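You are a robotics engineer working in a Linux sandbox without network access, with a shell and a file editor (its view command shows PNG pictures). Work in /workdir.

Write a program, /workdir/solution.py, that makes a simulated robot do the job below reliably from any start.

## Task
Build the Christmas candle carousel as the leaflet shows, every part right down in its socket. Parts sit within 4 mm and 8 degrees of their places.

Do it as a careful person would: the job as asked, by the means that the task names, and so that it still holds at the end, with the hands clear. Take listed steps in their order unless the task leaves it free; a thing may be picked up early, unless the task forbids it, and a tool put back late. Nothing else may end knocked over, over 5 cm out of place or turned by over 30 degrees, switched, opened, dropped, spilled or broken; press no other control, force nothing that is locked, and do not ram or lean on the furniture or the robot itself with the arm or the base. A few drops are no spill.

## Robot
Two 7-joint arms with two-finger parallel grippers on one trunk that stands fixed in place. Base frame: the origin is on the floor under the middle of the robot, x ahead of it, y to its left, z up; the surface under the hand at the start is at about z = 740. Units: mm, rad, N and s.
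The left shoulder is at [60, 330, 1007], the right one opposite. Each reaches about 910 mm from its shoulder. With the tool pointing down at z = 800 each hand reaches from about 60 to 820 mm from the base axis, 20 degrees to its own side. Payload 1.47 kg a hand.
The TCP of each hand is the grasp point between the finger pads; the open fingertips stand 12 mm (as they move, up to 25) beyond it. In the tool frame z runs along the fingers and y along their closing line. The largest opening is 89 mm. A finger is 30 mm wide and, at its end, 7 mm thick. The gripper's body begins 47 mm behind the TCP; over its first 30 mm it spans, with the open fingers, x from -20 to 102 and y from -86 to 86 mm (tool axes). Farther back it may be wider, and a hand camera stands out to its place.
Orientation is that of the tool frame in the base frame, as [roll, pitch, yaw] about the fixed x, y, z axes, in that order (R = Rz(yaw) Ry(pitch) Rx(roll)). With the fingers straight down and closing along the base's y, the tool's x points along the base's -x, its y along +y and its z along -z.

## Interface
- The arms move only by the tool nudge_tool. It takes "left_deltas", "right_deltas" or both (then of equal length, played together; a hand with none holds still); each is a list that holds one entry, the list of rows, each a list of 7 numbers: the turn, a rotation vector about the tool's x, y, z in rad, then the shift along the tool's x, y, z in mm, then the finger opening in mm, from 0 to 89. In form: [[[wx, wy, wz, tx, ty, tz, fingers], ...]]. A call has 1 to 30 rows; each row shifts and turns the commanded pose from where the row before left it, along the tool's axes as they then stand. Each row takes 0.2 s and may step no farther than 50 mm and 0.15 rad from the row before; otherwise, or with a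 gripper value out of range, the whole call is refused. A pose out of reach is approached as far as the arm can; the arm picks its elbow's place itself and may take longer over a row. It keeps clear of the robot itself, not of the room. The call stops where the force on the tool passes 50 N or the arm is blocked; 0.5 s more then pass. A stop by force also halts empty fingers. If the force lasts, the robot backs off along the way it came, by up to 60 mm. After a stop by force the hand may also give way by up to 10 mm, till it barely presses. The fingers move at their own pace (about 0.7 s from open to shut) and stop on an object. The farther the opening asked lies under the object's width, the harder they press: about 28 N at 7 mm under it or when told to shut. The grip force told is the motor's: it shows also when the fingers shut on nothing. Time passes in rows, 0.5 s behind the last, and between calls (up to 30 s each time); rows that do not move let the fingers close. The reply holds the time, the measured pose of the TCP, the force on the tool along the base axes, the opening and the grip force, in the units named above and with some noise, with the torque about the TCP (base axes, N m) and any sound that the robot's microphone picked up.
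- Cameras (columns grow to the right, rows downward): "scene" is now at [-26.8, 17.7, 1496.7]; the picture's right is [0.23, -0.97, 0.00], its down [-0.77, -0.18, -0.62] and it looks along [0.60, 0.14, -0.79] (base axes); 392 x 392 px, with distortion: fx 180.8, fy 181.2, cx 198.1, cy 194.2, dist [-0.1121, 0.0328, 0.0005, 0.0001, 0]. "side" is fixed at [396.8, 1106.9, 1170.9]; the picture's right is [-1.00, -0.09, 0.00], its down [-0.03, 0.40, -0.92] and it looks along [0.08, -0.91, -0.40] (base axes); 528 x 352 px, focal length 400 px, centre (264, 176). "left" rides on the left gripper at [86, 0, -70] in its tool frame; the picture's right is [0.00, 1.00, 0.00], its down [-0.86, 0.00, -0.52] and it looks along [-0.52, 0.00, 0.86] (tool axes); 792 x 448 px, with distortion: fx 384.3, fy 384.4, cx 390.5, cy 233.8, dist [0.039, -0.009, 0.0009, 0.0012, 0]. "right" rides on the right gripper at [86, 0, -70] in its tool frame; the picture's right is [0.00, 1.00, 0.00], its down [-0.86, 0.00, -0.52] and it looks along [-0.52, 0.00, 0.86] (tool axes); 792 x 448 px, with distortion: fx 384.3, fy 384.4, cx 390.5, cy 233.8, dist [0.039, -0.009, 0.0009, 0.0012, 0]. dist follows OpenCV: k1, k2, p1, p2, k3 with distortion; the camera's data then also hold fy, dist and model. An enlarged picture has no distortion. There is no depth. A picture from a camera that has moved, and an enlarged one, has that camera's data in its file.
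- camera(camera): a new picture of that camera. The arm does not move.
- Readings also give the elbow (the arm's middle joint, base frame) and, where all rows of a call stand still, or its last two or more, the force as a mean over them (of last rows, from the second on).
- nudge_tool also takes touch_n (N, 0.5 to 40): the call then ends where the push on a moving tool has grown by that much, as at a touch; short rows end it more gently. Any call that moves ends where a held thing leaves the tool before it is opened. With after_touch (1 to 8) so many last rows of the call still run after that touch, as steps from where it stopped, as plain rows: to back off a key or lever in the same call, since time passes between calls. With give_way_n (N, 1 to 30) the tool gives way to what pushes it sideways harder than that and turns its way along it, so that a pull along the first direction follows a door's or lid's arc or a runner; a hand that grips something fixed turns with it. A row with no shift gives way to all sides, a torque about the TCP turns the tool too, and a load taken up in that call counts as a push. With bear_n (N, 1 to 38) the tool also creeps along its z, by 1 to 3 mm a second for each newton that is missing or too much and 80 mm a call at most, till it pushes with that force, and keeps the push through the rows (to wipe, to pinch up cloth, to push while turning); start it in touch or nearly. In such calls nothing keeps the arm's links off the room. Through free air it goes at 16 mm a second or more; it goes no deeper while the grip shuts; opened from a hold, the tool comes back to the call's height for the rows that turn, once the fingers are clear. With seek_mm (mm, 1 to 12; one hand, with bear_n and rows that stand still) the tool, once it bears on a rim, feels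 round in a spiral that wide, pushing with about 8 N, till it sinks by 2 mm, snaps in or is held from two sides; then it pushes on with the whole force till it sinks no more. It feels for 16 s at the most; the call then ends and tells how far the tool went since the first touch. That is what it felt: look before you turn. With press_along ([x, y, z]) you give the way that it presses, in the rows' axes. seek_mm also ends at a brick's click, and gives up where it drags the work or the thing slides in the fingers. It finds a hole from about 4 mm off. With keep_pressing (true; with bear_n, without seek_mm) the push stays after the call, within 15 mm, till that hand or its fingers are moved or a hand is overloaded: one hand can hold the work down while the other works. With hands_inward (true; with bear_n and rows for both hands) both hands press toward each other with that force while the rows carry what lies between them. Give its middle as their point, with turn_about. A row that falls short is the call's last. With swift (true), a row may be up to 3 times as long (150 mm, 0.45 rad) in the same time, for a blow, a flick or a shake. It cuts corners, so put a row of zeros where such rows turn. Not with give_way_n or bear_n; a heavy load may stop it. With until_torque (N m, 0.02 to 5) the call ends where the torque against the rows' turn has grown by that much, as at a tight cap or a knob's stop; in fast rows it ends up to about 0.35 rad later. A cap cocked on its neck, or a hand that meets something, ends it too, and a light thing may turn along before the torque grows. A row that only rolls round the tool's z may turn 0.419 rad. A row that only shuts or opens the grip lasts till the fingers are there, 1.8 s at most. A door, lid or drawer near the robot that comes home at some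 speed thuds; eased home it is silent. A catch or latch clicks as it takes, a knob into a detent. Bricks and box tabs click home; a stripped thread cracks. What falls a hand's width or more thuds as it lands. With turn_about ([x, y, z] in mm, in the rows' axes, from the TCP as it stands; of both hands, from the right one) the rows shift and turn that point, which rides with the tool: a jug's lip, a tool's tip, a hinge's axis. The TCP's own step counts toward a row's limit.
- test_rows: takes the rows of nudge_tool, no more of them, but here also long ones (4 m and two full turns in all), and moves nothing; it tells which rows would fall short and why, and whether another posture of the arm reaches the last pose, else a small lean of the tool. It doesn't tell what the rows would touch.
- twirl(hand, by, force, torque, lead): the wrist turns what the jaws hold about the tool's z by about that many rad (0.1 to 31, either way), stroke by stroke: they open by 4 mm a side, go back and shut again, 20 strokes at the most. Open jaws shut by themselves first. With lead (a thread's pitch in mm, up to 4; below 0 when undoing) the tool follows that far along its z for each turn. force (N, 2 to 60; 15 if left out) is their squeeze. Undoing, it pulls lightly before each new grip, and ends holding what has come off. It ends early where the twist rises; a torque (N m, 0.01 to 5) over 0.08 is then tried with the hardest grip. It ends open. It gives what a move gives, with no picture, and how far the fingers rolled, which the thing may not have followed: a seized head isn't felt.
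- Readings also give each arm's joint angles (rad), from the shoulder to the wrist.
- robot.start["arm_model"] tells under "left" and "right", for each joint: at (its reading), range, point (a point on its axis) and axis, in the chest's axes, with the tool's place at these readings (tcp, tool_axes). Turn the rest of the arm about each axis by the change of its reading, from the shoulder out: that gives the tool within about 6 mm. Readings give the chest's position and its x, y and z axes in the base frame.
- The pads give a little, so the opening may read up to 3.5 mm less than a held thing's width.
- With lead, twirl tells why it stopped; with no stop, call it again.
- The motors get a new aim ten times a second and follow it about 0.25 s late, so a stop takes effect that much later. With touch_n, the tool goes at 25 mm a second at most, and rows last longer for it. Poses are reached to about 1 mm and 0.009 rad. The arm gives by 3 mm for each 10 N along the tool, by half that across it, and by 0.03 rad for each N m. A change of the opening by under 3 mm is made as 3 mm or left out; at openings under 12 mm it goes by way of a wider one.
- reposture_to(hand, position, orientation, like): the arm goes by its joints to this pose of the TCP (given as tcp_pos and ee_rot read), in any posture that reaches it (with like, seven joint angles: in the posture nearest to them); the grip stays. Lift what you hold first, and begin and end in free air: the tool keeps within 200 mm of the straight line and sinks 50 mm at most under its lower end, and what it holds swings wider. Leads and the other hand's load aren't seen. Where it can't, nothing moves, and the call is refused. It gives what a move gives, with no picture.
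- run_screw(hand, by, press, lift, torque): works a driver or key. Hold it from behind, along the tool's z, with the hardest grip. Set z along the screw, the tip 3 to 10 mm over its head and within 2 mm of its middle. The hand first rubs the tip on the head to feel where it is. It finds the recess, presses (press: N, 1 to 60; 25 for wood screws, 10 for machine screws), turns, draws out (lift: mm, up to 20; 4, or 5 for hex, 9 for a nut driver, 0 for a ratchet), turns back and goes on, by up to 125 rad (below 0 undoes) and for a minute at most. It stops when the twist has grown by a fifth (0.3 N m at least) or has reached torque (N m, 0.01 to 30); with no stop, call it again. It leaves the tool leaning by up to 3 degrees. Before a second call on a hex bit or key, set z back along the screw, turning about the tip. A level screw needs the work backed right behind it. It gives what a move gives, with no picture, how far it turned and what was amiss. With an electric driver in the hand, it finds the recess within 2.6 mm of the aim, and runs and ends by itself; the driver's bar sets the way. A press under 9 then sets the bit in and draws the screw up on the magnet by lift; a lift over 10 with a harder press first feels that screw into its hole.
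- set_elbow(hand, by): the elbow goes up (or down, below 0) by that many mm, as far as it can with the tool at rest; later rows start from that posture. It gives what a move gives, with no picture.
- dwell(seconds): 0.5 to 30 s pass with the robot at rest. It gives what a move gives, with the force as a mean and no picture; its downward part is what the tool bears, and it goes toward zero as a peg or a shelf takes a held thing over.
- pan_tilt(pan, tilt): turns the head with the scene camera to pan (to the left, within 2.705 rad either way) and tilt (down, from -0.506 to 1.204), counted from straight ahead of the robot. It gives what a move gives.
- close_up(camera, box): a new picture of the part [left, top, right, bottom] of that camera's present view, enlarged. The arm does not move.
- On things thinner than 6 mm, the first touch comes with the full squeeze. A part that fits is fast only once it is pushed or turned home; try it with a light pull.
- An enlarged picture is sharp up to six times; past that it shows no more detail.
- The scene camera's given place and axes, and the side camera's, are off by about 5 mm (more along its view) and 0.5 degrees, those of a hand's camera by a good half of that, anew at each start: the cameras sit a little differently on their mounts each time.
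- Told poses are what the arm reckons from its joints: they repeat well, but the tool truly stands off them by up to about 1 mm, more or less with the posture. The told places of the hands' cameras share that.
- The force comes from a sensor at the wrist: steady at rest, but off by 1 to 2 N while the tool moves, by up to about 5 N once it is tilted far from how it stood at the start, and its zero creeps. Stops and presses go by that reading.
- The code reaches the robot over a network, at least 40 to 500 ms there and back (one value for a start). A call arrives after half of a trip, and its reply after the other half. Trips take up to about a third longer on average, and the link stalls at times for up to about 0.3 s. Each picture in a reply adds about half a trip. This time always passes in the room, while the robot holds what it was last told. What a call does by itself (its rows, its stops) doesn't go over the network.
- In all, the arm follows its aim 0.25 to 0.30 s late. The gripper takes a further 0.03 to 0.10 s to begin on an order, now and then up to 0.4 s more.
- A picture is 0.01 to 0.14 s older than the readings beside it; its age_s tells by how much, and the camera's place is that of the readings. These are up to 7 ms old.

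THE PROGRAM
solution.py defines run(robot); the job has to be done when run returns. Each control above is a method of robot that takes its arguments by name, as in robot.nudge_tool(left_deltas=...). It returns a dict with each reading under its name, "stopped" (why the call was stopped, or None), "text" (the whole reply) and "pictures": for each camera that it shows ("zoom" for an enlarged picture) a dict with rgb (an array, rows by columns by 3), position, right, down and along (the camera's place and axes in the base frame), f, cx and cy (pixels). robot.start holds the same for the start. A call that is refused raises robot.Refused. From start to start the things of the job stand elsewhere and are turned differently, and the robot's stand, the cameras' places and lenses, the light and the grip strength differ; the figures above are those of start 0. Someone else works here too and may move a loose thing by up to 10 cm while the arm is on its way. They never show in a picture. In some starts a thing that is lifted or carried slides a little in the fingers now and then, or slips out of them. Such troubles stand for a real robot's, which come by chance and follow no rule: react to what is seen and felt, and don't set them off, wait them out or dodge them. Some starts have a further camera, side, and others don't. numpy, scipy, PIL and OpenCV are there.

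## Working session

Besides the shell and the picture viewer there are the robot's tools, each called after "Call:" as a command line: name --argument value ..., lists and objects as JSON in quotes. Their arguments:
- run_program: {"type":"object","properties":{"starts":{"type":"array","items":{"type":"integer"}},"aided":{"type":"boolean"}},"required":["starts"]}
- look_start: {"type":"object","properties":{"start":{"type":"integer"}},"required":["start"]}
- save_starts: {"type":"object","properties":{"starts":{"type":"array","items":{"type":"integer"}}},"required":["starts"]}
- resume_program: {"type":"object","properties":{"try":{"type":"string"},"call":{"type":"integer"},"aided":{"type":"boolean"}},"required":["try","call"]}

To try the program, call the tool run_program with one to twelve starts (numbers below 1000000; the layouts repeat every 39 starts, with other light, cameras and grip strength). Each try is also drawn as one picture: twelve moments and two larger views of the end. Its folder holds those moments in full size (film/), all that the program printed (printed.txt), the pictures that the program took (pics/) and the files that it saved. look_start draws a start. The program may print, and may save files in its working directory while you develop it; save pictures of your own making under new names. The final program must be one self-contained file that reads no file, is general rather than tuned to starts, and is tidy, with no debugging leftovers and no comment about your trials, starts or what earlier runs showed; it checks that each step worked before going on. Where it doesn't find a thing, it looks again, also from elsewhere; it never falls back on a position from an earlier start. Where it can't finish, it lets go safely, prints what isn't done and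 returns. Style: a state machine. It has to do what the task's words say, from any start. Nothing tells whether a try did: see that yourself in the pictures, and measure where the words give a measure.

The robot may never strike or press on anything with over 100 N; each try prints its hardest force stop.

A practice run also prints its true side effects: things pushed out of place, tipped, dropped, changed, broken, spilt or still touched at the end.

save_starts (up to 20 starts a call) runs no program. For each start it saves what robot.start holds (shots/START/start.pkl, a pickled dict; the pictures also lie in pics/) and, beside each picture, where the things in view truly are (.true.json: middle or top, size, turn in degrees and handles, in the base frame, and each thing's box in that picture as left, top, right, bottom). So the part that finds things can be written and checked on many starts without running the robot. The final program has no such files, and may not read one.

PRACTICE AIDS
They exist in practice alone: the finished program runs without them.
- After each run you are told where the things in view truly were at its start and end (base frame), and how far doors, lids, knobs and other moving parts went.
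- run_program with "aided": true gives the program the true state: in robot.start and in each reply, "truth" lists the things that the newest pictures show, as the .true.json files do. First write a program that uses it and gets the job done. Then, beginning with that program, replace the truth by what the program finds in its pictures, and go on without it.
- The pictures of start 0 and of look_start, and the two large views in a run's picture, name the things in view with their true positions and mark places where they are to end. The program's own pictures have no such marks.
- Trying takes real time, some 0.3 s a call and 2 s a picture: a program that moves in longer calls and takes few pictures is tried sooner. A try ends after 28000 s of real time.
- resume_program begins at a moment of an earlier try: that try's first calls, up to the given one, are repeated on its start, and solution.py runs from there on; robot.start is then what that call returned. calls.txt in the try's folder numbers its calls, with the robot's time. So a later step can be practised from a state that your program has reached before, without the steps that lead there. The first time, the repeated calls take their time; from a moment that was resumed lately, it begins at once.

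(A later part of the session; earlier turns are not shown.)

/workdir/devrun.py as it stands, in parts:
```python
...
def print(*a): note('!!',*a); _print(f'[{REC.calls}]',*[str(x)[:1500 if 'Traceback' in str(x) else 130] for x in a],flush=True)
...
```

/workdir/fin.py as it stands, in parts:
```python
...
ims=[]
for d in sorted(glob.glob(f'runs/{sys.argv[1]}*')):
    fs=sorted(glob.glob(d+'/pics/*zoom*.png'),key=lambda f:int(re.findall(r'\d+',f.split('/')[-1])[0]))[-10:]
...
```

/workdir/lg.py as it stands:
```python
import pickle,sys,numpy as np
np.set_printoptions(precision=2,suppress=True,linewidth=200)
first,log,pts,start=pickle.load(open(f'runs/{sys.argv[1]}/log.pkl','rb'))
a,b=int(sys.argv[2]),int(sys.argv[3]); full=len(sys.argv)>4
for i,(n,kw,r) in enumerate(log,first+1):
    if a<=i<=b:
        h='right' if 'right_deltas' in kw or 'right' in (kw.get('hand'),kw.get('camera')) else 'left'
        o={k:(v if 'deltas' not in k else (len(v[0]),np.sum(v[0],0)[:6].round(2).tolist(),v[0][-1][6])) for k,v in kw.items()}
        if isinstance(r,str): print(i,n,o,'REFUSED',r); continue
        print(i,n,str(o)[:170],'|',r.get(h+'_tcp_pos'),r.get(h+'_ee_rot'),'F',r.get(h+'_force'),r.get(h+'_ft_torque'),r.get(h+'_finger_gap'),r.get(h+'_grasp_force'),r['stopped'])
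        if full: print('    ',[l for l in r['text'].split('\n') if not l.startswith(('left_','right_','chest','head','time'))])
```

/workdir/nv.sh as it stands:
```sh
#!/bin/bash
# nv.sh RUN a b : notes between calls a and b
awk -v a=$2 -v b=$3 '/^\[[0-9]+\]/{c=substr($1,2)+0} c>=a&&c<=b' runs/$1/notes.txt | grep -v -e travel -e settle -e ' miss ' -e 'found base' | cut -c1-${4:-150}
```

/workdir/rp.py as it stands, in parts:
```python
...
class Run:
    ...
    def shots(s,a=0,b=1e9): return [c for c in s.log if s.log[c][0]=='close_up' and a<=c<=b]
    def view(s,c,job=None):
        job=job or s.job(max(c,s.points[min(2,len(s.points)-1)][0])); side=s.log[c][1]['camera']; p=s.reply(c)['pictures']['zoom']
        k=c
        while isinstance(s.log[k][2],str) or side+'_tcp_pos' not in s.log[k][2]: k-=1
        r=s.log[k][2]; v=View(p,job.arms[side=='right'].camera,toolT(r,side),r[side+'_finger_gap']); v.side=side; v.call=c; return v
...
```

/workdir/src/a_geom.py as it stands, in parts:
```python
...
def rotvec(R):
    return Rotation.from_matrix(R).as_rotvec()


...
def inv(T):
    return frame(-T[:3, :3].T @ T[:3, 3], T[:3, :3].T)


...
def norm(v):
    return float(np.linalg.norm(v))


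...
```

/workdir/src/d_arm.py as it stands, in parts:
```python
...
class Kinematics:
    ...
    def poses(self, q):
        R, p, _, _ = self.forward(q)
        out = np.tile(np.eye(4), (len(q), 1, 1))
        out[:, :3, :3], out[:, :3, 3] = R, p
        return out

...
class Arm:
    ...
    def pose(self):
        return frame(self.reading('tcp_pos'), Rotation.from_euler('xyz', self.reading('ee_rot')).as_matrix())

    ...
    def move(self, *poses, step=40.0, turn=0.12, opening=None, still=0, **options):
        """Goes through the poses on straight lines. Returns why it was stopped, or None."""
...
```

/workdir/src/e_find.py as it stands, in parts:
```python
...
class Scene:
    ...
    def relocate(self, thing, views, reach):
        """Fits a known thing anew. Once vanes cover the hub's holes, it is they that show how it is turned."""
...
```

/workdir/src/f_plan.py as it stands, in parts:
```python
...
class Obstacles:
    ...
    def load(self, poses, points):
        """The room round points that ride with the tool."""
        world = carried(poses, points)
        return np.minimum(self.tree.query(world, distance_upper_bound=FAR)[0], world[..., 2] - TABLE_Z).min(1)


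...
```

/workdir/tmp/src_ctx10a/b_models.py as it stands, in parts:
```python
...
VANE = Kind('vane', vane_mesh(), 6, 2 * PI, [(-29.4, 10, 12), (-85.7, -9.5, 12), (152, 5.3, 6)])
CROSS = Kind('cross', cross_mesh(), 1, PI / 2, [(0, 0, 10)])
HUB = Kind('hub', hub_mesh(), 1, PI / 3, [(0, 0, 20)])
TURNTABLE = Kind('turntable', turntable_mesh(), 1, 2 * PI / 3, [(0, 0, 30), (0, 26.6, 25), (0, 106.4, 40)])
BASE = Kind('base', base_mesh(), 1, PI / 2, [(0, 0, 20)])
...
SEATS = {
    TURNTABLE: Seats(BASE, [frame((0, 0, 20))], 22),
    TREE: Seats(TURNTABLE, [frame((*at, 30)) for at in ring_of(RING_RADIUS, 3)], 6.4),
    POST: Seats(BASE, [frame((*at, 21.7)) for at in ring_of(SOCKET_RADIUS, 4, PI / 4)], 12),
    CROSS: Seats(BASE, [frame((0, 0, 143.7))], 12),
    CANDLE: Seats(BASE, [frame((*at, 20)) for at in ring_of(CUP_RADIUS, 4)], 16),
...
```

```bash
cd /workdir && cat > t56.py <<'E'
from rp import *
import glob,dev
for d in sorted(glob.glob(f'runs/{sys.argv[1]}')):
    R=Run(d[5:]); 
    P=[p for p in R.points if p[1]=='INSPECT']
    for p in P:
        nxt=min([q[0] for q in R.points if q[0]>p[0]]+[1e9])
        job=R.job(p[0],'INSPECT'); sc=job.scene; vs=[R.view(c,job) for c in R.shots(p[0]+1,nxt)]
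        out=[]
        for t in sorted(sc.things,key=lambda t:sc.KINDS.index(t.kind)):
            if t.kind in (BASE,CROSS,HUB,TURNTABLE): f,a=sc.relocate(t,vs,5); sc.move(t,f.pose)
            if t.kind is VANE and t.holder:
                f,a=sc.relocate(t,vs,5); seat=t.holder.pose@SEATS[VANE].poses[t.seat]; e=inv(seat)@f.pose
                out.append(f'{t.seat}:{e[2,3]:4.1f}/{norm(e[:2,3]):.1f}/{np.degrees(norm(rotvec(e[:3,:3]))):.0f}({f.share:.2f})')
        print(d[-3:],p[0],*sorted(out),flush=True)
E
(python t56.py '042_*' > tmp/a.txt 2>&1 & python t56.py '043_*' > tmp/b.txt 2>&1; wait); cat tmp/a.txt tmp/b.txt
```

```text
117 692 0: 0.4/0.2/2(0.89) 1: 1.4/0.1/3(0.92) 2: 0.2/0.2/3(0.94) 3: 3.0/0.5/4(0.84) 4: 0.7/0.3/2(0.81) 5: 0.7/0.2/2(0.91)
118 631 0:-1.9/0.1/2(0.91) 1:-1.4/0.2/2(0.97) 2:-0.1/0.5/2(0.94) 3: 1.0/0.4/3(0.86) 4:-0.3/0.3/2(0.87) 5: 0.2/0.1/3(0.88)
119 711 0: 2.8/1.6/2(0.86) 1: 0.6/0.4/2(0.97) 2:-0.4/0.7/3(0.93) 3: 2.1/1.5/3(0.76) 4: 4.2/0.5/2(0.74) 5: 0.7/0.2/2(0.75)
119 751 0: 2.8/1.4/2(0.89) 1: 0.9/0.3/2(0.94) 2:-0.5/0.9/2(0.93) 3: 2.1/1.2/3(0.78) 4: 3.9/0.2/2(0.72) 5: 0.7/0.3/2(0.69)
120 702 0: 0.5/0.6/4(0.77) 1:-0.8/0.6/3(0.96) 2: 0.9/0.4/4(0.97) 3: 1.7/0.5/4(0.91) 4: 1.1/0.6/2(0.95) 5: 0.1/0.2/1(0.88)
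121 606 0:-0.2/0.2/3(0.90) 1:-0.6/0.5/2(0.90) 2: 0.6/0.2/3(0.92) 3: 0.0/0.2/2(0.91) 4: 0.0/0.2/2(0.87) 5: 0.4/0.2/2(0.88)
122 612 0:-0.3/0.4/2(0.92) 1: 1.0/0.2/3(0.95) 2: 0.4/0.1/2(0.85) 3: 0.1/0.1/2(0.88) 4: 1.6/0.5/2(0.84) 5: 1.5/0.2/2(0.86)
123 803 0:-0.4/0.4/2(0.88) 1: 0.4/0.2/3(0.82) 2: 0.1/0.3/2(0.91) 3: 0.2/0.1/2(0.91) 4:-0.1/0.2/2(0.91) 5:-0.2/0.2/3(0.80)
124 752 0: 0.6/0.2/3(0.92) 1: 0.6/0.3/2(0.89) 2: 0.3/0.3/2(0.88) 3:-0.4/0.5/2(0.82) 4:-1.3/0.6/2(0.86) 5: 1.1/0.1/2(1.00)
125 766 0: 0.1/0.5/2(0.97) 1: 1.1/0.5/3(0.87) 2: 0.1/0.5/2(0.97) 3:-0.3/0.2/2(0.95) 4: 0.7/0.5/3(1.00) 5: 0.6/0.3/2(0.99)
126 657 0: 1.9/0.3/3(0.98) 1: 0.4/0.6/2(0.95) 2: 0.5/0.2/2(0.91) 3:-0.0/0.5/2(0.87) 4:-0.6/0.9/1(0.83) 5:-0.1/0.3/3(0.94)
127 728 0: 0.8/0.5/1(1.00) 1:-1.3/0.6/2(0.85) 2: 0.0/0.6/2(0.80) 3:-0.1/0.4/3(0.85) 4: 1.2/0.3/3(0.85) 5: 5.3/0.2/2(0.90)
127 770 0: 0.5/0.4/2(0.99) 1: 0.3/0.4/2(0.89) 2: 0.3/0.2/2(0.95) 3: 0.1/0.3/2(0.87) 4:-0.1/0.5/2(0.86) 5: 2.3/0.2/2(0.90)
128 665 0: 1.1/0.1/2(0.97) 1: 0.2/0.3/2(0.89) 2: 0.8/0.3/2(0.94) 3: 0.5/0.3/2(0.94) 4:-0.2/0.5/2(0.91) 5: 1.1/0.2/3(0.99)
129 618 0: 0.9/0.4/3(0.88) 1: 0.4/0.1/2(0.95) 2: 1.0/0.5/2(0.90) 3: 0.6/0.4/2(0.91) 4:-0.0/0.2/3(0.89) 5: 1.3/0.3/3(0.88)
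130 680 0: 0.7/0.4/2(0.88) 1: 2.4/0.6/3(0.83) 2: 1.5/0.5/2(0.97) 3: 0.4/0.4/2(0.94) 4: 1.4/0.6/1(0.82) 5:-0.9/0.1/1(0.80)
131 606 0: 0.4/0.1/2(0.97) 1: 0.1/0.5/2(0.92) 2: 0.0/0.1/2(0.97) 3:-0.0/0.2/2(0.81) 4: 0.0/0.3/2(0.79) 5: 0.4/0.2/2(0.90)
132 742 0:-0.3/0.5/3(0.81) 1: 0.5/0.2/2(0.95) 2: 0.2/0.2/3(0.86) 3: 2.0/0.2/4(0.87) 4: 1.0/0.9/1(0.96) 5: 0.5/0.6/2(0.89)
133 660 0: 1.2/0.5/3(0.84) 1: 0.9/0.6/2(0.95) 2: 1.4/0.7/2(0.87) 3: 1.0/0.1/2(0.90) 4:-0.1/0.1/3(0.92) 5: 1.3/0.8/4(0.85)
134 764 0: 0.2/0.2/3(0.88) 1:-0.1/0.4/3(0.83) 2:-0.6/0.3/3(0.95) 3: 0.1/0.1/2(0.96) 4: 0.1/0.1/2(0.98) 5: 0.1/0.1/2(0.77)
135 730 0:-2.1/0.5/2(0.82) 1: 0.9/0.5/2(0.88) 2: 0.1/0.3/2(0.86) 3: 2.4/0.4/3(0.84) 4: 1.8/0.7/2(0.91) 5: 1.1/0.2/2(1.00)
136 900 0:-0.2/0.1/2(0.92) 1: 0.1/0.2/3(0.87) 2: 0.6/0.5/4(0.96) 3: 1.5/0.6/3(0.92) 4: 0.2/0.2/2(0.97) 5:-0.2/0.2/2(0.85)
137 950 0: 0.5/0.4/2(0.92) 1: 1.2/1.2/2(0.88) 2: 1.7/0.8/3(0.90) 3: 0.2/0.2/2(0.98) 4: 1.3/0.3/2(0.99) 5: 1.3/0.2/2(0.96)
138 706 0: 0.9/1.0/2(0.86) 1: 1.5/0.6/3(0.92) 2: 1.4/0.3/3(0.86) 3: 0.3/0.2/2(0.82) 4: 0.3/0.4/3(0.85) 5:-0.4/0.6/2(0.99)
139 723 0: 1.3/0.5/4(0.85) 1:-1.1/0.4/2(0.97) 2: 1.4/0.8/3(0.78) 3: 2.2/0.4/3(0.80) 4:-0.7/1.8/3(0.99) 5: 0.8/0.8/2(0.86)
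140 656 0: 0.1/0.4/3(0.90) 1:-0.0/0.4/2(0.96) 2:-0.0/0.2/2(0.89) 3:-0.0/0.3/2(0.84) 4: 0.6/0.1/3(0.84) 5: 0.5/0.2/2(0.99)
```

```bash
cd /workdir && python lg.py 042_start119 745 749 | cut -c1-220; python lg.py 042_start127 764 768 | cut -c1-220; python lg.py 042_start127 689 698 | cut -c1-220; ./nv.sh 042_start127 673 728 160; python - <<'E'
import pickle,glob
for d in ('042_start119','042_start127'):
    _,log,_,_=pickle.load(open(f'/workdir/runs/{d}/log.pkl','rb'))
    for i,e in enumerate(log,1):
        if isinstance(e[2],dict) and e[1].get('touch_n')==9 and i>700: print(d,i,e[2]['stopped'])
E
```

```text
745 nudge_tool {'right_deltas': (8, [-0.0, -0.0, -0.0, -1.88, -0.06, 39.31], 15.900000000000006), 'touch_n': 6} | [503.8, -17.9, 981.0] [3.119, -0.047, 1.487] F [-0.1, -0.3, -0.2] [0.06, -0.01, 0.02] 16.8 0.0 None
746 nudge_tool {'right_deltas': (4, [0.0, 0.0, 0.0, 0.0, 0.0, 0.0], 15.900000000000006)} | [503.8, -18.0, 981.2] [3.119, -0.047, 1.487] F [-0.1, -0.2, -0.2] [0.06, 0.0, 0.02] 16.8 0.1 None
747 nudge_tool {'right_deltas': (3, [0.0, 0.0, 0.0, 0.0, 0.0, 0.0], 0.0)} | [503.8, -18.0, 981.3] [3.119, -0.047, 1.484] F [-0.1, -0.4, 0.1] [0.08, 0.0, 0.02] 8.1 27.8 None
748 nudge_tool {'right_deltas': (16, [-0.0, -0.0, -0.0, -0.01, -0.03, 18.5], 0.0), 'touch_n': 9} | [504.2, -17.8, 979.5] [3.114, -0.056, 1.484] F [-0.3, -0.3, 0.9] [0.06, -0.04, 0.01] 8.1 27.5 stopped in row 9 (right han
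749 nudge_tool {'right_deltas': (2, [0.0, 0.0, 0.0, 0.0, 0.0, 0.0], 15.900000000000006)} | [504.2, -17.9, 979.6] [3.121, -0.047, 1.483] F [-0.3, -0.6, 0.0] [0.11, -0.03, 0.01] 16.0 0.1 None
764 nudge_tool {'right_deltas': (8, [-0.0, -0.0, -0.0, -2.7, 0.1, 37.95], 15.900000000000006), 'touch_n': 6} | [564.4, -37.3, 984.1] [3.141, -0.068, 2.405] F [1.0, -0.2, 0.2] [0.03, 0.16, 0.04] 15.9 0.2 None
765 nudge_tool {'right_deltas': (4, [0.0, 0.0, 0.0, 0.0, 0.0, 0.0], 15.900000000000006)} | [564.3, -37.4, 984.1] [3.141, -0.068, 2.405] F [0.6, 0.0, 0.2] [0.01, 0.1, 0.04] 15.9 0.1 None
766 nudge_tool {'right_deltas': (3, [0.0, 0.0, 0.0, 0.0, 0.0, 0.0], 0.0)} | [564.3, -37.4, 984.1] [3.141, -0.068, 2.405] F [0.7, 0.3, 0.3] [-0.04, 0.11, 0.04] 8.1 28.1 None
767 nudge_tool {'right_deltas': (16, [-0.0, -0.0, -0.0, 0.03, 0.05, 18.5], 0.0), 'touch_n': 9} | [564.9, -36.7, 982.3] [3.133, -0.07, 2.405] F [0.7, 0.2, 0.6] [-0.01, 0.14, 0.04] 8.1 27.5 stopped in row 9 (right hand): t
768 nudge_tool {'right_deltas': (2, [0.0, 0.0, 0.0, 0.0, 0.0, 0.0], 15.900000000000006)} | [563.8, -36.9, 982.6] [3.138, -0.075, 2.405] F [1.2, 0.2, -0.1] [-0.03, 0.2, 0.04] 15.9 0.0 None
689 reposture_to {'hand': 'right', 'position': [559.0002615989417, -35.875068708001635, 1020.9629835450714], 'like': [0.5505744057648788, 0.2889868252064915, -0.0027022686699218834, 1.537 | [558.7, -36.0, 1021.2] [3.079,
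690 close_up {'camera': 'right', 'box': [202, 236, 576, 448]} | None None F None None None None None
691 close_up {'camera': 'right', 'box': [0, 0, 792, 448]} | None None F None None None None None
692 nudge_tool {'right_deltas': (3, [-0.0, 0.0, 0.0, 2.1, -0.59, 22.5], 0.0)} | [558.8, -34.7, 998.1] [3.081, 0.061, 2.398] F [0.8, 0.3, 0.3] [-0.04, 0.13, 0.02] 8.1 28.0 None
693 nudge_tool {'right_deltas': (2, [0.0, -0.0, -0.01, 0.14, 0.21, -0.25], 0.0)} | [558.9, -34.6, 998.6] [3.081, 0.061, 2.41] F [0.6, 0.2, 0.1] [-0.03, 0.11, 0.01] 8.1 27.7 None
694 close_up {'camera': 'right', 'box': [215, 81, 561, 277]} | None None F None None None None None
695 nudge_tool {'right_deltas': (17, [0.0, 0.0, 0.0, 0.46, 0.08, 24.88], 0.0), 'touch_n': 4} | [560.6, -33.9, 980.8] [3.081, 0.061, 2.41] F [0.7, 0.4, 0.9] [-0.05, 0.13, 0.02] 8.1 28.0 stopped in row 16 (right hand): the
696 nudge_tool {'right_deltas': (2, [0.0, 0.0, 0.0, 0.0, 0.0, 0.0], 15.900000000000006)} | [560.7, -34.0, 980.8] [3.081, 0.061, 2.41] F [0.8, 0.4, 0.3] [-0.05, 0.13, 0.02] 15.9 0.0 None
697 nudge_tool {'right_deltas': (4, [0.0, 0.0, 0.0, -2.4, 0.0, -38.43], 15.900000000000006)} | [558.5, -35.5, 1019.0] [3.081, 0.061, 2.41] F [0.7, 0.1, -0.1] [-0.02, 0.12, 0.02] 15.9 0.1 None
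698 close_up {'camera': 'right', 'box': [0, 0, 792, 448]} | None None F None None None None None
[673] CHOOSE t=1362 real=1775
[673] PICK t=1362 real=1776
   plan vane at [681, -248, 754] right CARRY 7.9 lean 0 cost 3.2
   felt 20 0.01 [0.17 0.  ]
   found vane at [681, -248, 754] [-0.88  0.3  -2.72] [-0.8  1.5  0. ] z 753.6 0.88 0.94 484
   down [ 0.18 -1.16 -0.23] [0.5 0.5 0.3] None
   grip 8.1 7.9 27.9 [0.7 0.6 0.2]
   lifted 8.1 [ 0.7  0.5 -0.1] 0.3
   slid? 0.83 0.71 0.79 0.7 [-0. -0.  0.]
   hold [ 0.02 -0.02  0.11] [-0.3  0.4  0.7] 0.83 0.71 0.78 110
[687] CARRY t=1392 real=1797
[689] INSERT t=1398 real=1803
   hold [ 0.11 -0.01 -0.31] [0.1 0.4 0.4] 0.92 0.88 0.97 109
   found hub at [540, -12, 941] [-0.63 -0.3   0.  ] [0.1 0.2 0. ] z 931.52 0.89 0.98 209
   found hub at [540, -13, 942] [ 0.16  0.16 -0.28] [0.2 0.3 0.1] z 931.25 0.87 1.0 488
   in 0 [-0.25  0.35 -1.  ] [0.7 0.4 0.9] stopped in row 16
[695] RELEASE t=1410 real=1822
   found hub at [540, -12, 941] [-0.46  0.16  0.2 ] [3.2 2.4 0.3] z 931.45 0.87 0.99 184
   found vane at [591, -60, 951] [-0.2  -0.06 -0.13] [1.4 1.  0.3] z 950.82 0.83 0.92 149
   seated vane 5 [-0.1  -0.19 -0.12] [0.4 1.7 0.2]
[698] CHOOSE t=1413 real=1830
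[698] PICK t=1413 real=1831
   plan vane at [586, -481, 747] right CARRY 7.9 lean 0 cost 6.8
   felt 20 0.05 [0.52 0.  ]
   found vane at [586, -481, 747] [-1.52  0.22  0.97] [-0.1  0.2 -0.1] z 754.3 0.9 0.93 413
   down [0.23 0.19 0.55] [0.7 0.4 0.7] None
   grip 8.1 7.9 27.8 [0.5 0.4 0.5]
   lifted 8.1 [0.5 0.  0.3] 0.1
   slid? 0.81 0.62 0.79 0.7 [ 1.   0.2 -1. ]
   hold [-0.34  0.21 -0.13] [-1.3 -0.  -0.6] 0.81 0.62 0.91 129
[712] CARRY t=1445 real=1853
[715] INSERT t=1454 real=1861
   slid? 0.86 0.71 0.86 0.71 [-0. -0.  0.]
   hold [ 0.05 -0.06 -0.01] [-0.1 -0.  -0.1] 0.86 0.71 0.89 136
   found hub at [540, -13, 941] [ 0.68 -0.7  -0.31] [-0.5 -0.3 -0. ] z 931.14 0.94 1.0 172
   found hub at [541, -13, 941] [ 0.1   0.21 -0.18] [ 0.3 -0.2  0.2] z 930.96 0.96 1.0 391
   in 0 [ 0.33 -1.45 -0.25] [1.  0.2 1.7] stopped in row 16
[725] RELEASE t=1471 real=1888
   found hub at [541, -13, 941] [-0.03 -1.18  0.26] [-3.4  1.9 -0.5] z 931.22 0.94 0.99 143
   found vane at [556, 54, 954] [-0.11  0.01  0.17] [-1.6 -0.1  0.5] z 951.74 0.98 0.91 173
   seated vane 1 [-0.01  0.11  0.17] [-0.5  1.5  0.5]
[728] CHOOSE t=1474 real=1899
[728] INSPECT t=1474 real=1899
   review tree at [554, 14, 821] [0.  0.  0.2] 0.47 0.39
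   scene leaflet at [893, -64, 874]; base at [541, -12, 761]; turntable at [541, -14, 853]*; cross at [541, -12, 889]*; post rack at [676, 264, 749]; vane rack 
042_start119 748 stopped in row 9 (right hand): the force on the tool changed by as much as was asked; the commanded pose now lies on the row's line, as far along as the tool got
042_start127 767 stopped in row 9 (right hand): the force on the tool changed by as much as was asked; the commanded pose now lies on the row's line, as far along as the tool got
```

Call:
run_program --starts '[141,142,143,144,145,146,147,148,149,150,151,152]'

```text
start 141: the program ran to its end; ended at 1004 s after 659 calls; force stops 0; side effects: none; picture: runs/044_start141/film.png
truly, at the start (base frame, mm): carousel base middle [393.0, 64.0, 761.0], turned 171.0 degrees; carousel post middle [604.0, 358.0, 814.0], turned -68.0 degrees; small red candle middle [559.0, 340.0, 783.0], turned -68.0 degrees; carousel post middle [621.0, 315.0, 814.0], turned -68.0 degrees; small red candle middle [576.0, 297.0, 783.0], turned -68.0 degrees; carousel post middle [638.0, 272.0, 814.0], turned -68.0 degrees; small red candle middle [593.0, 255.0, 783.0], turned -68.0 degrees; carousel post middle [655.0, 230.0, 814.0], turned -68.0 degrees; small red candle middle [610.0, 212.0, 783.0], turned -68.0 degrees; carousel turntable middle [576.0, 456.0, 832.0], turned 90.0 degrees; little fir tree middle [399.0, -91.0, 769.0], turned -177.0 degrees; little fir tree middle [321.0, -120.0, 769.0], turned -130.0 degrees; little fir tree middle [399.0, -413.0, 769.0], turned -49.0 degrees; carousel cross middle [407.0, 412.0, 746.0], turned 10.0 degrees; carousel hub middle [381.0, -226.0, 750.0], turned -102.0 degrees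; carousel vane middle [463.0, -161.0, 762.0], turned 90.0 degrees
truly, at the end (base frame, mm): carousel base middle [393.0, 64.0, 761.0], turned 171.0 degrees; carousel post middle [352.0, 119.0, 829.0], turned -96.0 degrees; small red candle middle [309.0, 76.0, 798.0], turned 99.0 degrees; carousel post middle [337.0, 23.0, 829.0], turned -98.0 degrees; small red candle middle [380.0, -20.0, 798.0], turned -110.0 degrees; carousel post middle [449.0, 104.0, 829.0], turned -39.0 degrees; small red candle middle [406.0, 147.0, 798.0], turned 26.0 degrees; carousel post middle [433.0, 8.0, 829.0], turned -56.0 degrees; small red candle middle [476.0, 50.0, 798.0], turned -26.0 degrees; carousel turntable middle [392.0, 63.0, 852.0], turned 37.0 degrees; little fir tree middle [373.0, 88.0, 819.0], turned -84.0 degrees; little fir tree middle [424.0, 68.0, 820.0], turned -161.0 degrees; little fir tree middle [380.0, 35.0, 819.0], turned -129.0 degrees; carousel cross middle [393.0, 63.0, 890.0], turned -9.0 degrees; carousel hub middle [391.0, 63.0, 941.0], turned -68.0 degrees; carousel vane middle [366.0, 127.0, 951.0], turned 112.0 degrees
[659] The carousel is built.

start 142: the program ran to its end; ended at 1565 s after 805 calls; force stops 0; side effects: none; picture: runs/044_start142/film.png
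truly, at the start (base frame, mm): carousel base middle [655.0, 128.0, 761.0], turned 169.0 degrees; carousel post middle [700.0, 482.0, 814.0], turned -65.0 degrees; small red candle middle [657.0, 462.0, 783.0], turned -65.0 degrees; carousel post middle [720.0, 440.0, 814.0], turned -65.0 degrees; small red candle middle [676.0, 420.0, 783.0], turned -65.0 degrees; carousel post middle [739.0, 398.0, 814.0], turned -65.0 degrees; small red candle middle [695.0, 378.0, 783.0], turned -65.0 degrees; carousel post middle [758.0, 357.0, 814.0], turned -65.0 degrees; small red candle middle [715.0, 336.0, 783.0], turned -65.0 degrees; carousel turntable middle [464.0, 337.0, 837.0], turned -86.0 degrees; little fir tree middle [437.0, 138.0, 769.0], turned 69.0 degrees; little fir tree middle [502.0, -72.0, 769.0], turned -70.0 degrees; little fir tree middle [398.0, -169.0, 769.0], turned 43.0 degrees; carousel cross middle [520.0, 514.0, 746.0], turned -41.0 degrees; carousel hub middle [458.0, 23.0, 750.0], turned 161.0 degrees; carousel vane middle [487.0, -179.0, 746.0], turned -104.0 degrees
truly, at the end (base frame, mm): carousel base middle [613.0, 150.0, 761.0], turned 177.0 degrees; carousel post middle [567.0, 201.0, 829.0], turned -79.0 degrees; small red candle middle [609.0, 64.0, 798.0], turned -94.0 degrees; carousel post middle [664.0, 196.0, 829.0], turned -138.0 degrees; small red candle middle [529.0, 155.0, 798.0], turned 83.0 degrees; carousel post middle [562.0, 104.0, 829.0], turned -91.0 degrees; small red candle middle [618.0, 235.0, 798.0], turned 82.0 degrees; carousel post middle [659.0, 99.0, 829.0], turned 72.0 degrees; small red candle middle [698.0, 145.0, 798.0], turned 8.0 degrees; carousel turntable middle [614.0, 150.0, 852.0],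 turned -107.0 degrees; little fir tree middle [591.0, 129.0, 820.0], turned -33.0 degrees; little fir tree middle [644.0, 141.0, 819.0], turned -63.0 degrees; little fir tree middle [606.0, 180.0, 819.0], turned -110.0 degrees; carousel cross middle [614.0, 150.0, 890.0], turned -93.0 degrees; carousel hub middle [615.0, 150.0, 941.0], turned -167.0 degrees; carousel vane middle [683.0, 166.0, 950.0], turned 13.0 degrees
[693] RELEASE: the vane at [768, -58, 748] is not where it was
[805] The carousel is built.

start 143: the program ran to its end; ended at 1431 s after 804 calls; force stops 0; side effects: none; picture: runs/044_start143/film.png
truly, at the start (base frame, mm): carousel base middle [677.0, 94.0, 761.0], turned -85.0 degrees; carousel post middle [742.0, 419.0, 814.0], turned -101.0 degrees; small red candle middle [695.0, 428.0, 783.0], turned -101.0 degrees; carousel post middle [733.0, 374.0, 814.0], turned -101.0 degrees; small red candle middle [686.0, 383.0, 783.0], turned -101.0 degrees; carousel post middle [724.0, 328.0, 814.0], turned -101.0 degrees; small red candle middle [677.0, 338.0, 783.0], turned -101.0 degrees; carousel post middle [715.0, 283.0, 814.0], turned -101.0 degrees; small red candle middle [668.0, 293.0, 783.0], turned -101.0 degrees; carousel turntable middle [579.0, 317.0, 832.0], turned -91.0 degrees; little fir tree middle [483.0, 69.0, 769.0], turned 110.0 degrees; little fir tree middle [607.0, -262.0, 769.0], turned 114.0 degrees; little fir tree middle [878.0, -197.0, 769.0], turned -171.0 degrees; carousel cross middle [731.0, 574.0, 746.0], turned -83.0 degrees; carousel hub middle [514.0, -253.0, 750.0], turned 60.0 degrees; carousel vane middle [512.0, -386.0, 746.0], turned -110.0 degrees
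truly, at the end (base frame, mm): carousel base middle [605.0, 136.0, 761.0], turned -80.0 degrees; carousel post middle [566.0, 79.0, 829.0], turned -171.0 degrees; small red candle middle [522.0, 121.0, 798.0], turned 23.0 degrees; carousel post middle [548.0, 175.0, 829.0], turned -124.0 degrees; small red candle middle [688.0, 152.0, 798.0], turned -154.0 degrees; carousel post middle [662.0, 97.0, 829.0], turned -168.0 degrees; small red candle middle [589.0, 219.0, 798.0], turned 2.0 degrees; carousel post middle [644.0, 193.0, 829.0], turned -5.0 degrees; small red candle middle [620.0, 52.0, 798.0], turned 118.0 degrees; carousel turntable middle [606.0, 136.0, 852.0], turned -109.0 degrees; little fir tree middle [635.0, 126.0, 819.0], turned -172.0 degrees; little fir tree middle [600.0, 167.0, 820.0], turned 88.0 degrees; little fir tree middle [583.0, 116.0, 820.0], turned 40.0 degrees; carousel cross middle [605.0, 136.0, 890.0], turned -170.0 degrees; carousel hub middle [607.0, 136.0, 941.0], turned 43.0 degrees; carousel vane middle [592.0, 203.0, 951.0], turned 103.0 degrees
[423] PICK: the hub at [514, -253, 749] is not where it was
[561] PICK: the vane rack comes along
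[804] The carousel is built.

start 144: the program ran to its end; ended at 1357 s after 768 calls; force stops 0; side effects: none; picture: runs/044_start144/film.png
truly, at the start (base frame, mm): carousel base middle [557.0, 41.0, 761.0], turned -83.0 degrees; carousel post middle [607.0, 394.0, 814.0], turned -86.0 degrees; small red candle middle [559.0, 390.0, 783.0], turned -86.0 degrees; carousel post middle [610.0, 348.0, 814.0], turned -86.0 degrees; small red candle middle [562.0, 344.0, 783.0], turned -86.0 degrees; carousel post middle [613.0, 302.0, 814.0], turned -86.0 degrees; small red candle middle [565.0, 298.0, 783.0], turned -86.0 degrees; carousel post middle [616.0, 256.0, 814.0], turned -86.0 degrees; small red candle middle [569.0, 253.0, 783.0], turned -86.0 degrees; carousel turntable middle [362.0, 62.0, 832.0], turned -68.0 degrees; little fir tree middle [365.0, -258.0, 769.0], turned 130.0 degrees; little fir tree middle [342.0, -164.0, 769.0], turned 4.0 degrees; little fir tree middle [396.0, -400.0, 769.0], turned 134.0 degrees; carousel cross middle [458.0, 531.0, 746.0], turned -176.0 degrees; carousel hub middle [474.0, -468.0, 750.0], turned 13.0 degrees; carousel vane middle [491.0, -140.0, 746.0], turned -140.0 degrees
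truly, at the end (base frame, mm): carousel base middle [557.0, 41.0, 761.0], turned -83.0 degrees; carousel post middle [599.0, 95.0, 829.0], turned -173.0 degrees; small red candle middle [472.0, 31.0, 798.0], turned 97.0 degrees; carousel post middle [502.0, 83.0, 829.0], turned -85.0 degrees; small red candle middle [546.0, 125.0, 798.0], turned 84.0 degrees; carousel post middle [514.0, -13.0, 829.0], turned -115.0 degrees; small red candle middle [641.0, 51.0, 798.0], turned -8.0 degrees; carousel post middle [611.0, -2.0, 829.0], turned -60.0 degrees; small red candle middle [567.0, -43.0, 798.0], turned -160.0 degrees; carousel turntable middle [557.0, 40.0, 852.0], turned -37.0 degrees; little fir tree middle [527.0, 45.0, 820.0], turned -68.0 degrees; little fir tree middle [568.0, 12.0, 819.0], turned -94.0 degrees; little fir tree middle [575.0, 65.0, 820.0], turned -24.0 degrees; carousel cross middle [557.0, 41.0, 890.0], turned 97.0 degrees; carousel hub middle [557.0, 39.0, 941.0], turned 67.0 degrees; carousel vane middle [584.0, 103.0, 952.0], turned 67.0 degrees
[37] PICK: the turntable at [363, 61, 832] is not where it was
[239] INSERT: the candle at [569, 252, 783] has been moved
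[768] The carousel is built.

start 145: the program ran to its end; ended at 1137 s after 720 calls; force stops 0; side effects: none; picture: runs/044_start145/film.png
truly, at the start (base frame, mm): carousel base middle [592.0, 169.0, 761.0], turned -92.0 degrees; carousel post middle [722.0, 499.0, 814.0], turned -102.0 degrees; small red candle middle [675.0, 509.0, 783.0], turned -102.0 degrees; carousel post middle [713.0, 454.0, 814.0], turned -102.0 degrees; small red candle middle [666.0, 463.0, 783.0], turned -102.0 degrees; carousel post middle [704.0, 409.0, 814.0], turned -102.0 degrees; small red candle middle [657.0, 418.0, 783.0], turned -102.0 degrees; carousel post middle [694.0, 364.0, 814.0], turned -102.0 degrees; small red candle middle [647.0, 373.0, 783.0], turned -102.0 degrees; carousel turntable middle [440.0, 490.0, 832.0], turned 165.0 degrees; little fir tree middle [455.0, -70.0, 769.0], turned -158.0 degrees; little fir tree middle [437.0, 304.0, 769.0], turned 161.0 degrees; little fir tree middle [513.0, 26.0, 769.0], turned -86.0 degrees; carousel cross middle [627.0, 631.0, 746.0], turned 119.0 degrees; carousel hub middle [417.0, -164.0, 750.0], turned 107.0 degrees; carousel vane middle [630.0, -10.0, 746.0], turned -17.0 degrees
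truly, at the end (base frame, mm): carousel base middle [592.0, 169.0, 761.0], turned -92.0 degrees; carousel post middle [642.0, 216.0, 829.0], turned 161.0 degrees; small red candle middle [506.0, 171.0, 798.0], turned 127.0 degrees; carousel post middle [639.0, 119.0, 829.0], turned 179.0 degrees; small red candle middle [594.0, 254.0, 798.0], turned -86.0 degrees; carousel post middle [544.0, 219.0, 829.0], turned -107.0 degrees; small red candle middle [589.0, 84.0, 798.0], turned 106.0 degrees; carousel post middle [541.0, 121.0, 829.0], turned 177.0 degrees; small red candle middle [677.0, 166.0, 798.0], turned -168.0 degrees; carousel turntable middle [592.0, 169.0, 852.0], turned 117.0 degrees; little fir tree middle [618.0, 152.0, 819.0], turned -155.0 degrees; little fir tree middle [564.0, 155.0, 820.0], turned 27.0 degrees; little fir tree middle [593.0, 200.0, 819.0], turned 36.0 degrees; carousel cross middle [592.0, 169.0, 890.0], turned 88.0 degrees; carousel hub middle [591.0, 169.0, 941.0], turned 149.0 degrees; carousel vane middle [590.0, 100.0, 954.0], turned -91.0 degrees
[720] The carousel is built.

start 146: the program ran to its end; ended at 1281 s after 653 calls; force stops 0; side effects: none; picture: runs/044_start146/film.png
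truly, at the start (base frame, mm): carousel base middle [508.0, 152.0, 761.0], turned -86.0 degrees; carousel post middle [654.0, 442.0, 814.0], turned -92.0 degrees; small red candle middle [607.0, 444.0, 783.0], turned -92.0 degrees; carousel post middle [652.0, 396.0, 814.0], turned -92.0 degrees; small red candle middle [605.0, 398.0, 783.0], turned -92.0 degrees; carousel post middle [650.0, 350.0, 814.0], turned -92.0 degrees; small red candle middle [603.0, 352.0, 783.0], turned -92.0 degrees; carousel post middle [648.0, 304.0, 814.0], turned -92.0 degrees; small red candle middle [601.0, 306.0, 783.0], turned -92.0 degrees; carousel turntable middle [462.0, 352.0, 832.0], turned 45.0 degrees; little fir tree middle [345.0, -187.0, 769.0], turned 83.0 degrees; little fir tree middle [410.0, -168.0, 769.0], turned 8.0 degrees; little fir tree middle [381.0, 14.0, 769.0], turned 84.0 degrees; carousel cross middle [412.0, 577.0, 746.0], turned 155.0 degrees; carousel hub middle [372.0, -78.0, 750.0], turned -171.0 degrees; carousel vane middle [511.0, -69.0, 762.0], turned 90.0 degrees
truly, at the end (base frame, mm): carousel base middle [508.0, 152.0, 761.0], turned -86.0 degrees; carousel post middle [463.0, 100.0, 829.0], turned 140.0 degrees; small red candle middle [593.0, 157.0, 798.0], turned -174.0 degrees; carousel post middle [456.0, 198.0, 829.0], turned -119.0 degrees; small red candle middle [503.0, 237.0, 798.0], turned -71.0 degrees; carousel post middle [554.0, 204.0, 829.0], turned -176.0 degrees; small red candle middle [423.0, 146.0, 798.0], turned 100.0 degrees; carousel post middle [560.0, 106.0, 829.0], turned -45.0 degrees; small red candle middle [514.0, 67.0, 798.0], turned 92.0 degrees; carousel turntable middle [508.0, 152.0, 852.0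], turned 19.0 degrees; little fir tree middle [538.0, 146.0, 820.0], turned 171.0 degrees; little fir tree middle [498.0, 182.0, 819.0], turned -128.0 degrees; little fir tree middle [487.0, 129.0, 820.0], turned -14.0 degrees; carousel cross middle [508.0, 152.0, 890.0], turned 93.0 degrees; carousel hub middle [507.0, 153.0, 941.0], turned -160.0 degrees; carousel vane middle [454.0, 198.0, 950.0], turned 140.0 degrees
[653] The carousel is built.

start 147: the program ran to its end; ended at 1718 s after 952 calls; force stops 0; side effects: none; picture: runs/044_start147/film.png
truly, at the start (base frame, mm): carousel base middle [592.0, -3.0, 761.0], turned 126.0 degrees; carousel post middle [629.0, 329.0, 814.0], turned -76.0 degrees; small red candle middle [582.0, 317.0, 783.0], turned -76.0 degrees; carousel post middle [640.0, 284.0, 814.0], turned -76.0 degrees; small red candle middle [593.0, 273.0, 783.0], turned -76.0 degrees; carousel post middle [651.0, 240.0, 814.0], turned -76.0 degrees; small red candle middle [605.0, 228.0, 783.0], turned -76.0 degrees; carousel post middle [662.0, 195.0, 814.0], turned -76.0 degrees; small red candle middle [616.0, 183.0, 783.0], turned -76.0 degrees; carousel turntable middle [363.0, 148.0, 832.0], turned 18.0 degrees; little fir tree middle [414.0, -44.0, 769.0], turned 174.0 degrees; little fir tree middle [452.0, -210.0, 769.0], turned -128.0 degrees; little fir tree middle [516.0, -182.0, 769.0], turned -101.0 degrees; carousel cross middle [448.0, 394.0, 746.0], turned -74.0 degrees; carousel hub middle [447.0, -418.0, 750.0], turned 86.0 degrees; carousel vane middle [414.0, -313.0, 746.0], turned 69.0 degrees
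truly, at the end (base frame, mm): carousel base middle [554.0, 24.0, 761.0], turned 133.0 degrees; carousel post middle [556.0, 93.0, 829.0], turned 11.0 degrees; small red candle middle [612.0, -38.0, 798.0], turned -68.0 degrees; carousel post middle [485.0, 27.0, 829.0], turned -107.0 degrees; small red candle middle [616.0, 82.0, 798.0], turned 44.0 degrees; carousel post middle [552.0, -45.0, 829.0], turned -94.0 degrees; small red candle middle [496.0, 87.0, 798.0], turned 77.0 degrees; carousel post middle [623.0, 22.0, 829.0], turned -52.0 degrees; small red candle middle [492.0, -34.0, 798.0], turned -150.0 degrees; carousel turntable middle [554.0, 24.0, 852.0], turned 14.0 degrees; little fir tree middle [584.0, 15.0, 819.0], turned 77.0 degrees; little fir tree middle [547.0, 54.0, 819.0], turned -42.0 degrees; little fir tree middle [532.0, 3.0, 820.0], turned 144.0 degrees; carousel cross middle [554.0, 25.0, 890.0], turned -137.0 degrees; carousel hub middle [555.0, 25.0, 941.0], turned 119.0 degrees; carousel vane middle [625.0, 24.0, 950.0], turned -1.0 degrees
[511] PICK: the vane has slipped from the right hand
[608] PICK: the vane at [814, -411, 749] is not where it was
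[731] PICK: the vane at [612, -240, 749] is not where it was
[772] PICK: the vane at [617, -240, 747] is not where it was
[856] RELEASE: the vane at [565, -178, 749] is not where it was
[952] The carousel is built.

start 148: the program ran to its end; ended at 1005 s after 650 calls; force stops 0; side effects: none; picture: runs/044_start148/film.png
truly, at the start (base frame, mm): carousel base middle [468.0, -47.0, 761.0], turned -17.0 degrees; carousel post middle [558.0, 300.0, 814.0], turned -94.0 degrees; small red candle middle [510.0, 304.0, 783.0], turned -94.0 degrees; carousel post middle [554.0, 254.0, 814.0], turned -94.0 degrees; small red candle middle [506.0, 258.0, 783.0], turned -94.0 degrees; carousel post middle [551.0, 209.0, 814.0], turned -94.0 degrees; small red candle middle [503.0, 212.0, 783.0], turned -94.0 degrees; carousel post middle [547.0, 163.0, 814.0], turned -94.0 degrees; small red candle middle [499.0, 166.0, 783.0], turned -94.0 degrees; carousel turntable middle [286.0, 146.0, 832.0], turned -89.0 degrees; little fir tree middle [322.0, -428.0, 769.0], turned 66.0 degrees; little fir tree middle [255.0, -9.0, 769.0], turned -39.0 degrees; little fir tree middle [281.0, -319.0, 769.0], turned 63.0 degrees; carousel cross middle [318.0, 324.0, 746.0], turned -179.0 degrees; carousel hub middle [296.0, -520.0, 750.0], turned 33.0 degrees; carousel vane middle [427.0, -319.0, 762.0], turned 95.0 degrees
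truly, at the end (base frame, mm): carousel base middle [468.0, -47.0, 761.0], turned -17.0 degrees; carousel post middle [407.0, -79.0, 829.0], turned -121.0 degrees; small red candle middle [549.0, -71.0, 798.0], turned 175.0 degrees; carousel post middle [435.0, 14.0, 829.0], turned -63.0 degrees; small red candle middle [444.0, -128.0, 798.0], turned 170.0 degrees; carousel post middle [501.0, -108.0, 829.0], turned -4.0 degrees; small red candle middle [492.0, 34.0, 798.0], turned 57.0 degrees; carousel post middle [528.0, -14.0, 829.0], turned -49.0 degrees; small red candle middle [386.0, -22.0, 798.0], turned 103.0 degrees; carousel turntable middle [468.0, -48.0, 852.0], turned -117.0 degrees; little fir tree middle [466.0, -16.0, 820.0], turned 179.0 degrees; little fir tree middle [442.0, -64.0, 819.0], turned -135.0 degrees; little fir tree middle [495.0, -62.0, 819.0], turned 24.0 degrees; carousel cross middle [468.0, -47.0, 890.0], turned -107.0 degrees; carousel hub middle [467.0, -49.0, 941.0], turned 102.0 degrees; carousel vane middle [416.0, -95.0, 950.0], turned -138.0 degrees
[650] The carousel is built.

start 149: the program ran to its end; ended at 1186 s after 694 calls; force stops 0; side effects: none; picture: runs/044_start149/film.png
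truly, at the start (base frame, mm): carousel base middle [674.0, 98.0, 761.0], turned -104.0 degrees; carousel post middle [789.0, 452.0, 814.0], turned -85.0 degrees; small red candle middle [741.0, 448.0, 783.0], turned -85.0 degrees; carousel post middle [793.0, 407.0, 814.0], turned -85.0 degrees; small red candle middle [745.0, 403.0, 783.0], turned -85.0 degrees; carousel post middle [796.0, 361.0, 814.0], turned -85.0 degrees; small red candle middle [749.0, 357.0, 783.0], turned -85.0 degrees; carousel post middle [800.0, 315.0, 814.0], turned -85.0 degrees; small red candle middle [752.0, 311.0, 783.0], turned -85.0 degrees; carousel turntable middle [476.0, 267.0, 837.0], turned -79.0 degrees; little fir tree middle [517.0, -91.0, 769.0], turned -176.0 degrees; little fir tree middle [465.0, -79.0, 769.0], turned -147.0 degrees; little fir tree middle [533.0, -199.0, 769.0], turned 29.0 degrees; carousel cross middle [567.0, 431.0, 746.0], turned 124.0 degrees; carousel hub middle [517.0, -375.0, 750.0], turned -152.0 degrees; carousel vane middle [667.0, -398.0, 746.0], turned -176.0 degrees
truly, at the end (base frame, mm): carousel base middle [533.0, 55.0, 761.0], turned -120.0 degrees; carousel post middle [600.0, 72.0, 829.0], turned -165.0 degrees; small red candle middle [490.0, -18.0, 798.0], turned 30.0 degrees; carousel post middle [550.0, -12.0, 829.0], turned 12.0 degrees; small red candle middle [576.0, 128.0, 798.0], turned 79.0 degrees; carousel post middle [515.0, 122.0, 829.0], turned -89.0 degrees; small red candle middle [607.0, 12.0, 798.0], turned 136.0 degrees; carousel post middle [466.0, 37.0, 829.0], turned -124.0 degrees; small red candle middle [459.0, 98.0, 798.0], turned -60.0 degrees; carousel turntable middle [533.0, 54.0, 852.0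], turned -106.0 degrees; little fir tree middle [563.0, 46.0, 819.0], turned 155.0 degrees; little fir tree middle [510.0, 33.0, 820.0], turned 113.0 degrees; little fir tree middle [526.0, 84.0, 820.0], turned 119.0 degrees; carousel cross middle [533.0, 55.0, 890.0], turned 150.0 degrees; carousel hub middle [534.0, 54.0, 941.0], turned -90.0 degrees; carousel vane middle [534.0, -16.0, 950.0], turned -90.0 degrees
[694] The carousel is built.

start 150: the program ran to its end; ended at 1202 s after 706 calls; force stops 0; side effects: none; picture: runs/044_start150/film.png
truly, at the start (base frame, mm): carousel base middle [522.0, -7.0, 761.0], turned -21.0 degrees; carousel post middle [602.0, 336.0, 814.0], turned -57.0 degrees; small red candle middle [562.0, 310.0, 783.0], turned -57.0 degrees; carousel post middle [627.0, 298.0, 814.0], turned -57.0 degrees; small red candle middle [587.0, 272.0, 783.0], turned -57.0 degrees; carousel post middle [653.0, 260.0, 814.0], turned -57.0 degrees; small red candle middle [613.0, 233.0, 783.0], turned -57.0 degrees; carousel post middle [678.0, 221.0, 814.0], turned -57.0 degrees; small red candle middle [638.0, 195.0, 783.0], turned -57.0 degrees; carousel turntable middle [438.0, 228.0, 837.0], turned -73.0 degrees; little fir tree middle [349.0, -192.0, 769.0], turned 88.0 degrees; little fir tree middle [345.0, -311.0, 769.0], turned 52.0 degrees; little fir tree middle [353.0, -60.0, 769.0], turned 25.0 degrees; carousel cross middle [493.0, 492.0, 746.0], turned 23.0 degrees; carousel hub middle [496.0, -504.0, 750.0], turned -28.0 degrees; carousel vane middle [402.0, -473.0, 746.0], turned -98.0 degrees
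truly, at the end (base frame, mm): carousel base middle [522.0, -7.0, 761.0], turned -21.0 degrees; carousel post middle [550.0, -70.0, 829.0], turned -124.0 degrees; small red candle middle [492.0, -87.0, 798.0], turned -166.0 degrees; carousel post middle [459.0, -36.0, 829.0], turned -93.0 degrees; small red candle middle [552.0, 73.0, 798.0], turned 56.0 degrees; carousel post middle [493.0, 56.0, 829.0], turned -50.0 degrees; small red candle middle [601.0, -37.0, 798.0], turned -28.0 degrees; carousel post middle [585.0, 21.0, 829.0], turned 15.0 degrees; small red candle middle [442.0, 23.0, 798.0], turned 110.0 degrees; carousel turntable middle [523.0, -7.0, 852.0], turned -95.0 degrees; little fir tree middle [554.0, -10.0, 819.0], turned 52.0 degrees; little fir tree middle [504.0, -33.0, 820.0], turned -123.0 degrees; little fir tree middle [508.0, 21.0, 820.0], turned 93.0 degrees; carousel cross middle [522.0, -7.0, 890.0], turned -21.0 degrees; carousel hub middle [524.0, -8.0, 941.0], turned 26.0 degrees; carousel vane middle [529.0, 61.0, 951.0], turned 86.0 degrees
[468] CARRY: the vane has slipped from the right hand
[706] The carousel is built.

start 151: the program ran to its end; ended at 1343 s after 730 calls; force stops 1, the hardest at 50 N; side effects: none; picture: runs/044_start151/film.png
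truly, at the start (base frame, mm): carousel base middle [523.0, 173.0, 761.0], turned -89.0 degrees; carousel post middle [613.0, 494.0, 814.0], turned -96.0 degrees; small red candle middle [565.0, 499.0, 783.0], turned -96.0 degrees; carousel post middle [608.0, 449.0, 814.0], turned -96.0 degrees; small red candle middle [560.0, 454.0, 783.0], turned -96.0 degrees; carousel post middle [603.0, 403.0, 814.0], turned -96.0 degrees; small red candle middle [555.0, 408.0, 783.0], turned -96.0 degrees; carousel post middle [598.0, 357.0, 814.0], turned -96.0 degrees; small red candle middle [550.0, 362.0, 783.0], turned -96.0 degrees; carousel turntable middle [393.0, 364.0, 837.0], turned -101.0 degrees; little fir tree middle [357.0, 252.0, 769.0], turned -90.0 degrees; little fir tree middle [373.0, 101.0, 769.0], turned -120.0 degrees; little fir tree middle [415.0, -273.0, 769.0], turned -35.0 degrees; carousel cross middle [496.0, 611.0, 746.0], turned -177.0 degrees; carousel hub middle [368.0, -176.0, 750.0], turned -55.0 degrees; carousel vane middle [431.0, 3.0, 746.0], turned -42.0 degrees
truly, at the end (base frame, mm): carousel base middle [523.0, 173.0, 761.0], turned -89.0 degrees; carousel post middle [475.0, 124.0, 829.0], turned 122.0 degrees; small red candle middle [438.0, 173.0, 798.0], turned 56.0 degrees; carousel post middle [474.0, 222.0, 829.0], turned -118.0 degrees; small red candle middle [522.0, 258.0, 798.0], turned -89.0 degrees; carousel post middle [571.0, 222.0, 829.0], turned -179.0 degrees; small red candle middle [524.0, 89.0, 798.0], turned 111.0 degrees; carousel post middle [572.0, 125.0, 829.0], turned 180.0 degrees; small red candle middle [608.0, 174.0, 798.0], turned -169.0 degrees; carousel turntable middle [524.0, 173.0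, 852.0], turned -122.0 degrees; little fir tree middle [524.0, 204.0, 820.0], turned -5.0 degrees; little fir tree middle [550.0, 157.0, 819.0], turned -118.0 degrees; little fir tree middle [496.0, 159.0, 820.0], turned 156.0 degrees; carousel cross middle [523.0, 173.0, 890.0], turned 90.0 degrees; carousel hub middle [524.0, 173.0, 941.0], turned -32.0 degrees; carousel vane middle [583.0, 137.0, 951.0], turned -32.0 degrees
[370] PICK: the hub at [369, -176, 749] is not where it was
[730] The carousel is built.

start 152: the program ran to its end; ended at 1206 s after 757 calls; force stops 0; side effects: none; picture: runs/044_start152/film.png
truly, at the start (base frame, mm): carousel base middle [647.0, 119.0, 761.0], turned -80.0 degrees; carousel post middle [758.0, 411.0, 814.0], turned -95.0 degrees; small red candle middle [710.0, 415.0, 783.0], turned -95.0 degrees; carousel post middle [754.0, 365.0, 814.0], turned -95.0 degrees; small red candle middle [707.0, 369.0, 783.0], turned -95.0 degrees; carousel post middle [751.0, 319.0, 814.0], turned -95.0 degrees; small red candle middle [703.0, 323.0, 783.0], turned -95.0 degrees; carousel post middle [747.0, 274.0, 814.0], turned -95.0 degrees; small red candle middle [699.0, 277.0, 783.0], turned -95.0 degrees; carousel turntable middle [771.0, 534.0, 832.0], turned 97.0 degrees; little fir tree middle [508.0, -93.0, 769.0], turned 44.0 degrees; little fir tree middle [453.0, 50.0, 769.0], turned 99.0 degrees; little fir tree middle [507.0, -285.0, 769.0], turned 5.0 degrees; carousel cross middle [558.0, 460.0, 746.0], turned 107.0 degrees; carousel hub middle [500.0, -374.0, 750.0], turned -4.0 degrees; carousel vane middle [909.0, -180.0, 746.0], turned 74.0 degrees
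truly, at the end (base frame, mm): carousel base middle [593.0, 113.0, 761.0], turned -82.0 degrees; carousel post middle [648.0, 71.0, 829.0], turned 146.0 degrees; small red candle middle [508.0, 102.0, 798.0], turned 2.0 degrees; carousel post middle [635.0, 168.0, 829.0], turned 9.0 degrees; small red candle middle [677.0, 124.0, 798.0], turned -160.0 degrees; carousel post middle [551.0, 58.0, 829.0], turned -37.0 degrees; small red candle middle [605.0, 29.0, 798.0], turned 129.0 degrees; carousel post middle [537.0, 154.0, 829.0], turned -112.0 degrees; small red candle middle [581.0, 197.0, 798.0], turned 65.0 degrees; carousel turntable middle [593.0, 113.0, 852.0], turned 54.0 degrees; little fir tree middle [620.0, 125.0, 820.0], turned 173.0 degrees; little fir tree middle [589.0, 82.0, 820.0], turned 32.0 degrees; little fir tree middle [568.0, 131.0, 819.0], turned 145.0 degrees; carousel cross middle [593.0, 113.0, 890.0], turned 8.0 degrees; carousel hub middle [592.0, 114.0, 941.0], turned -5.0 degrees; carousel vane middle [661.0, 107.0, 952.0], turned -5.0 degrees
[757] The carousel is built.
```

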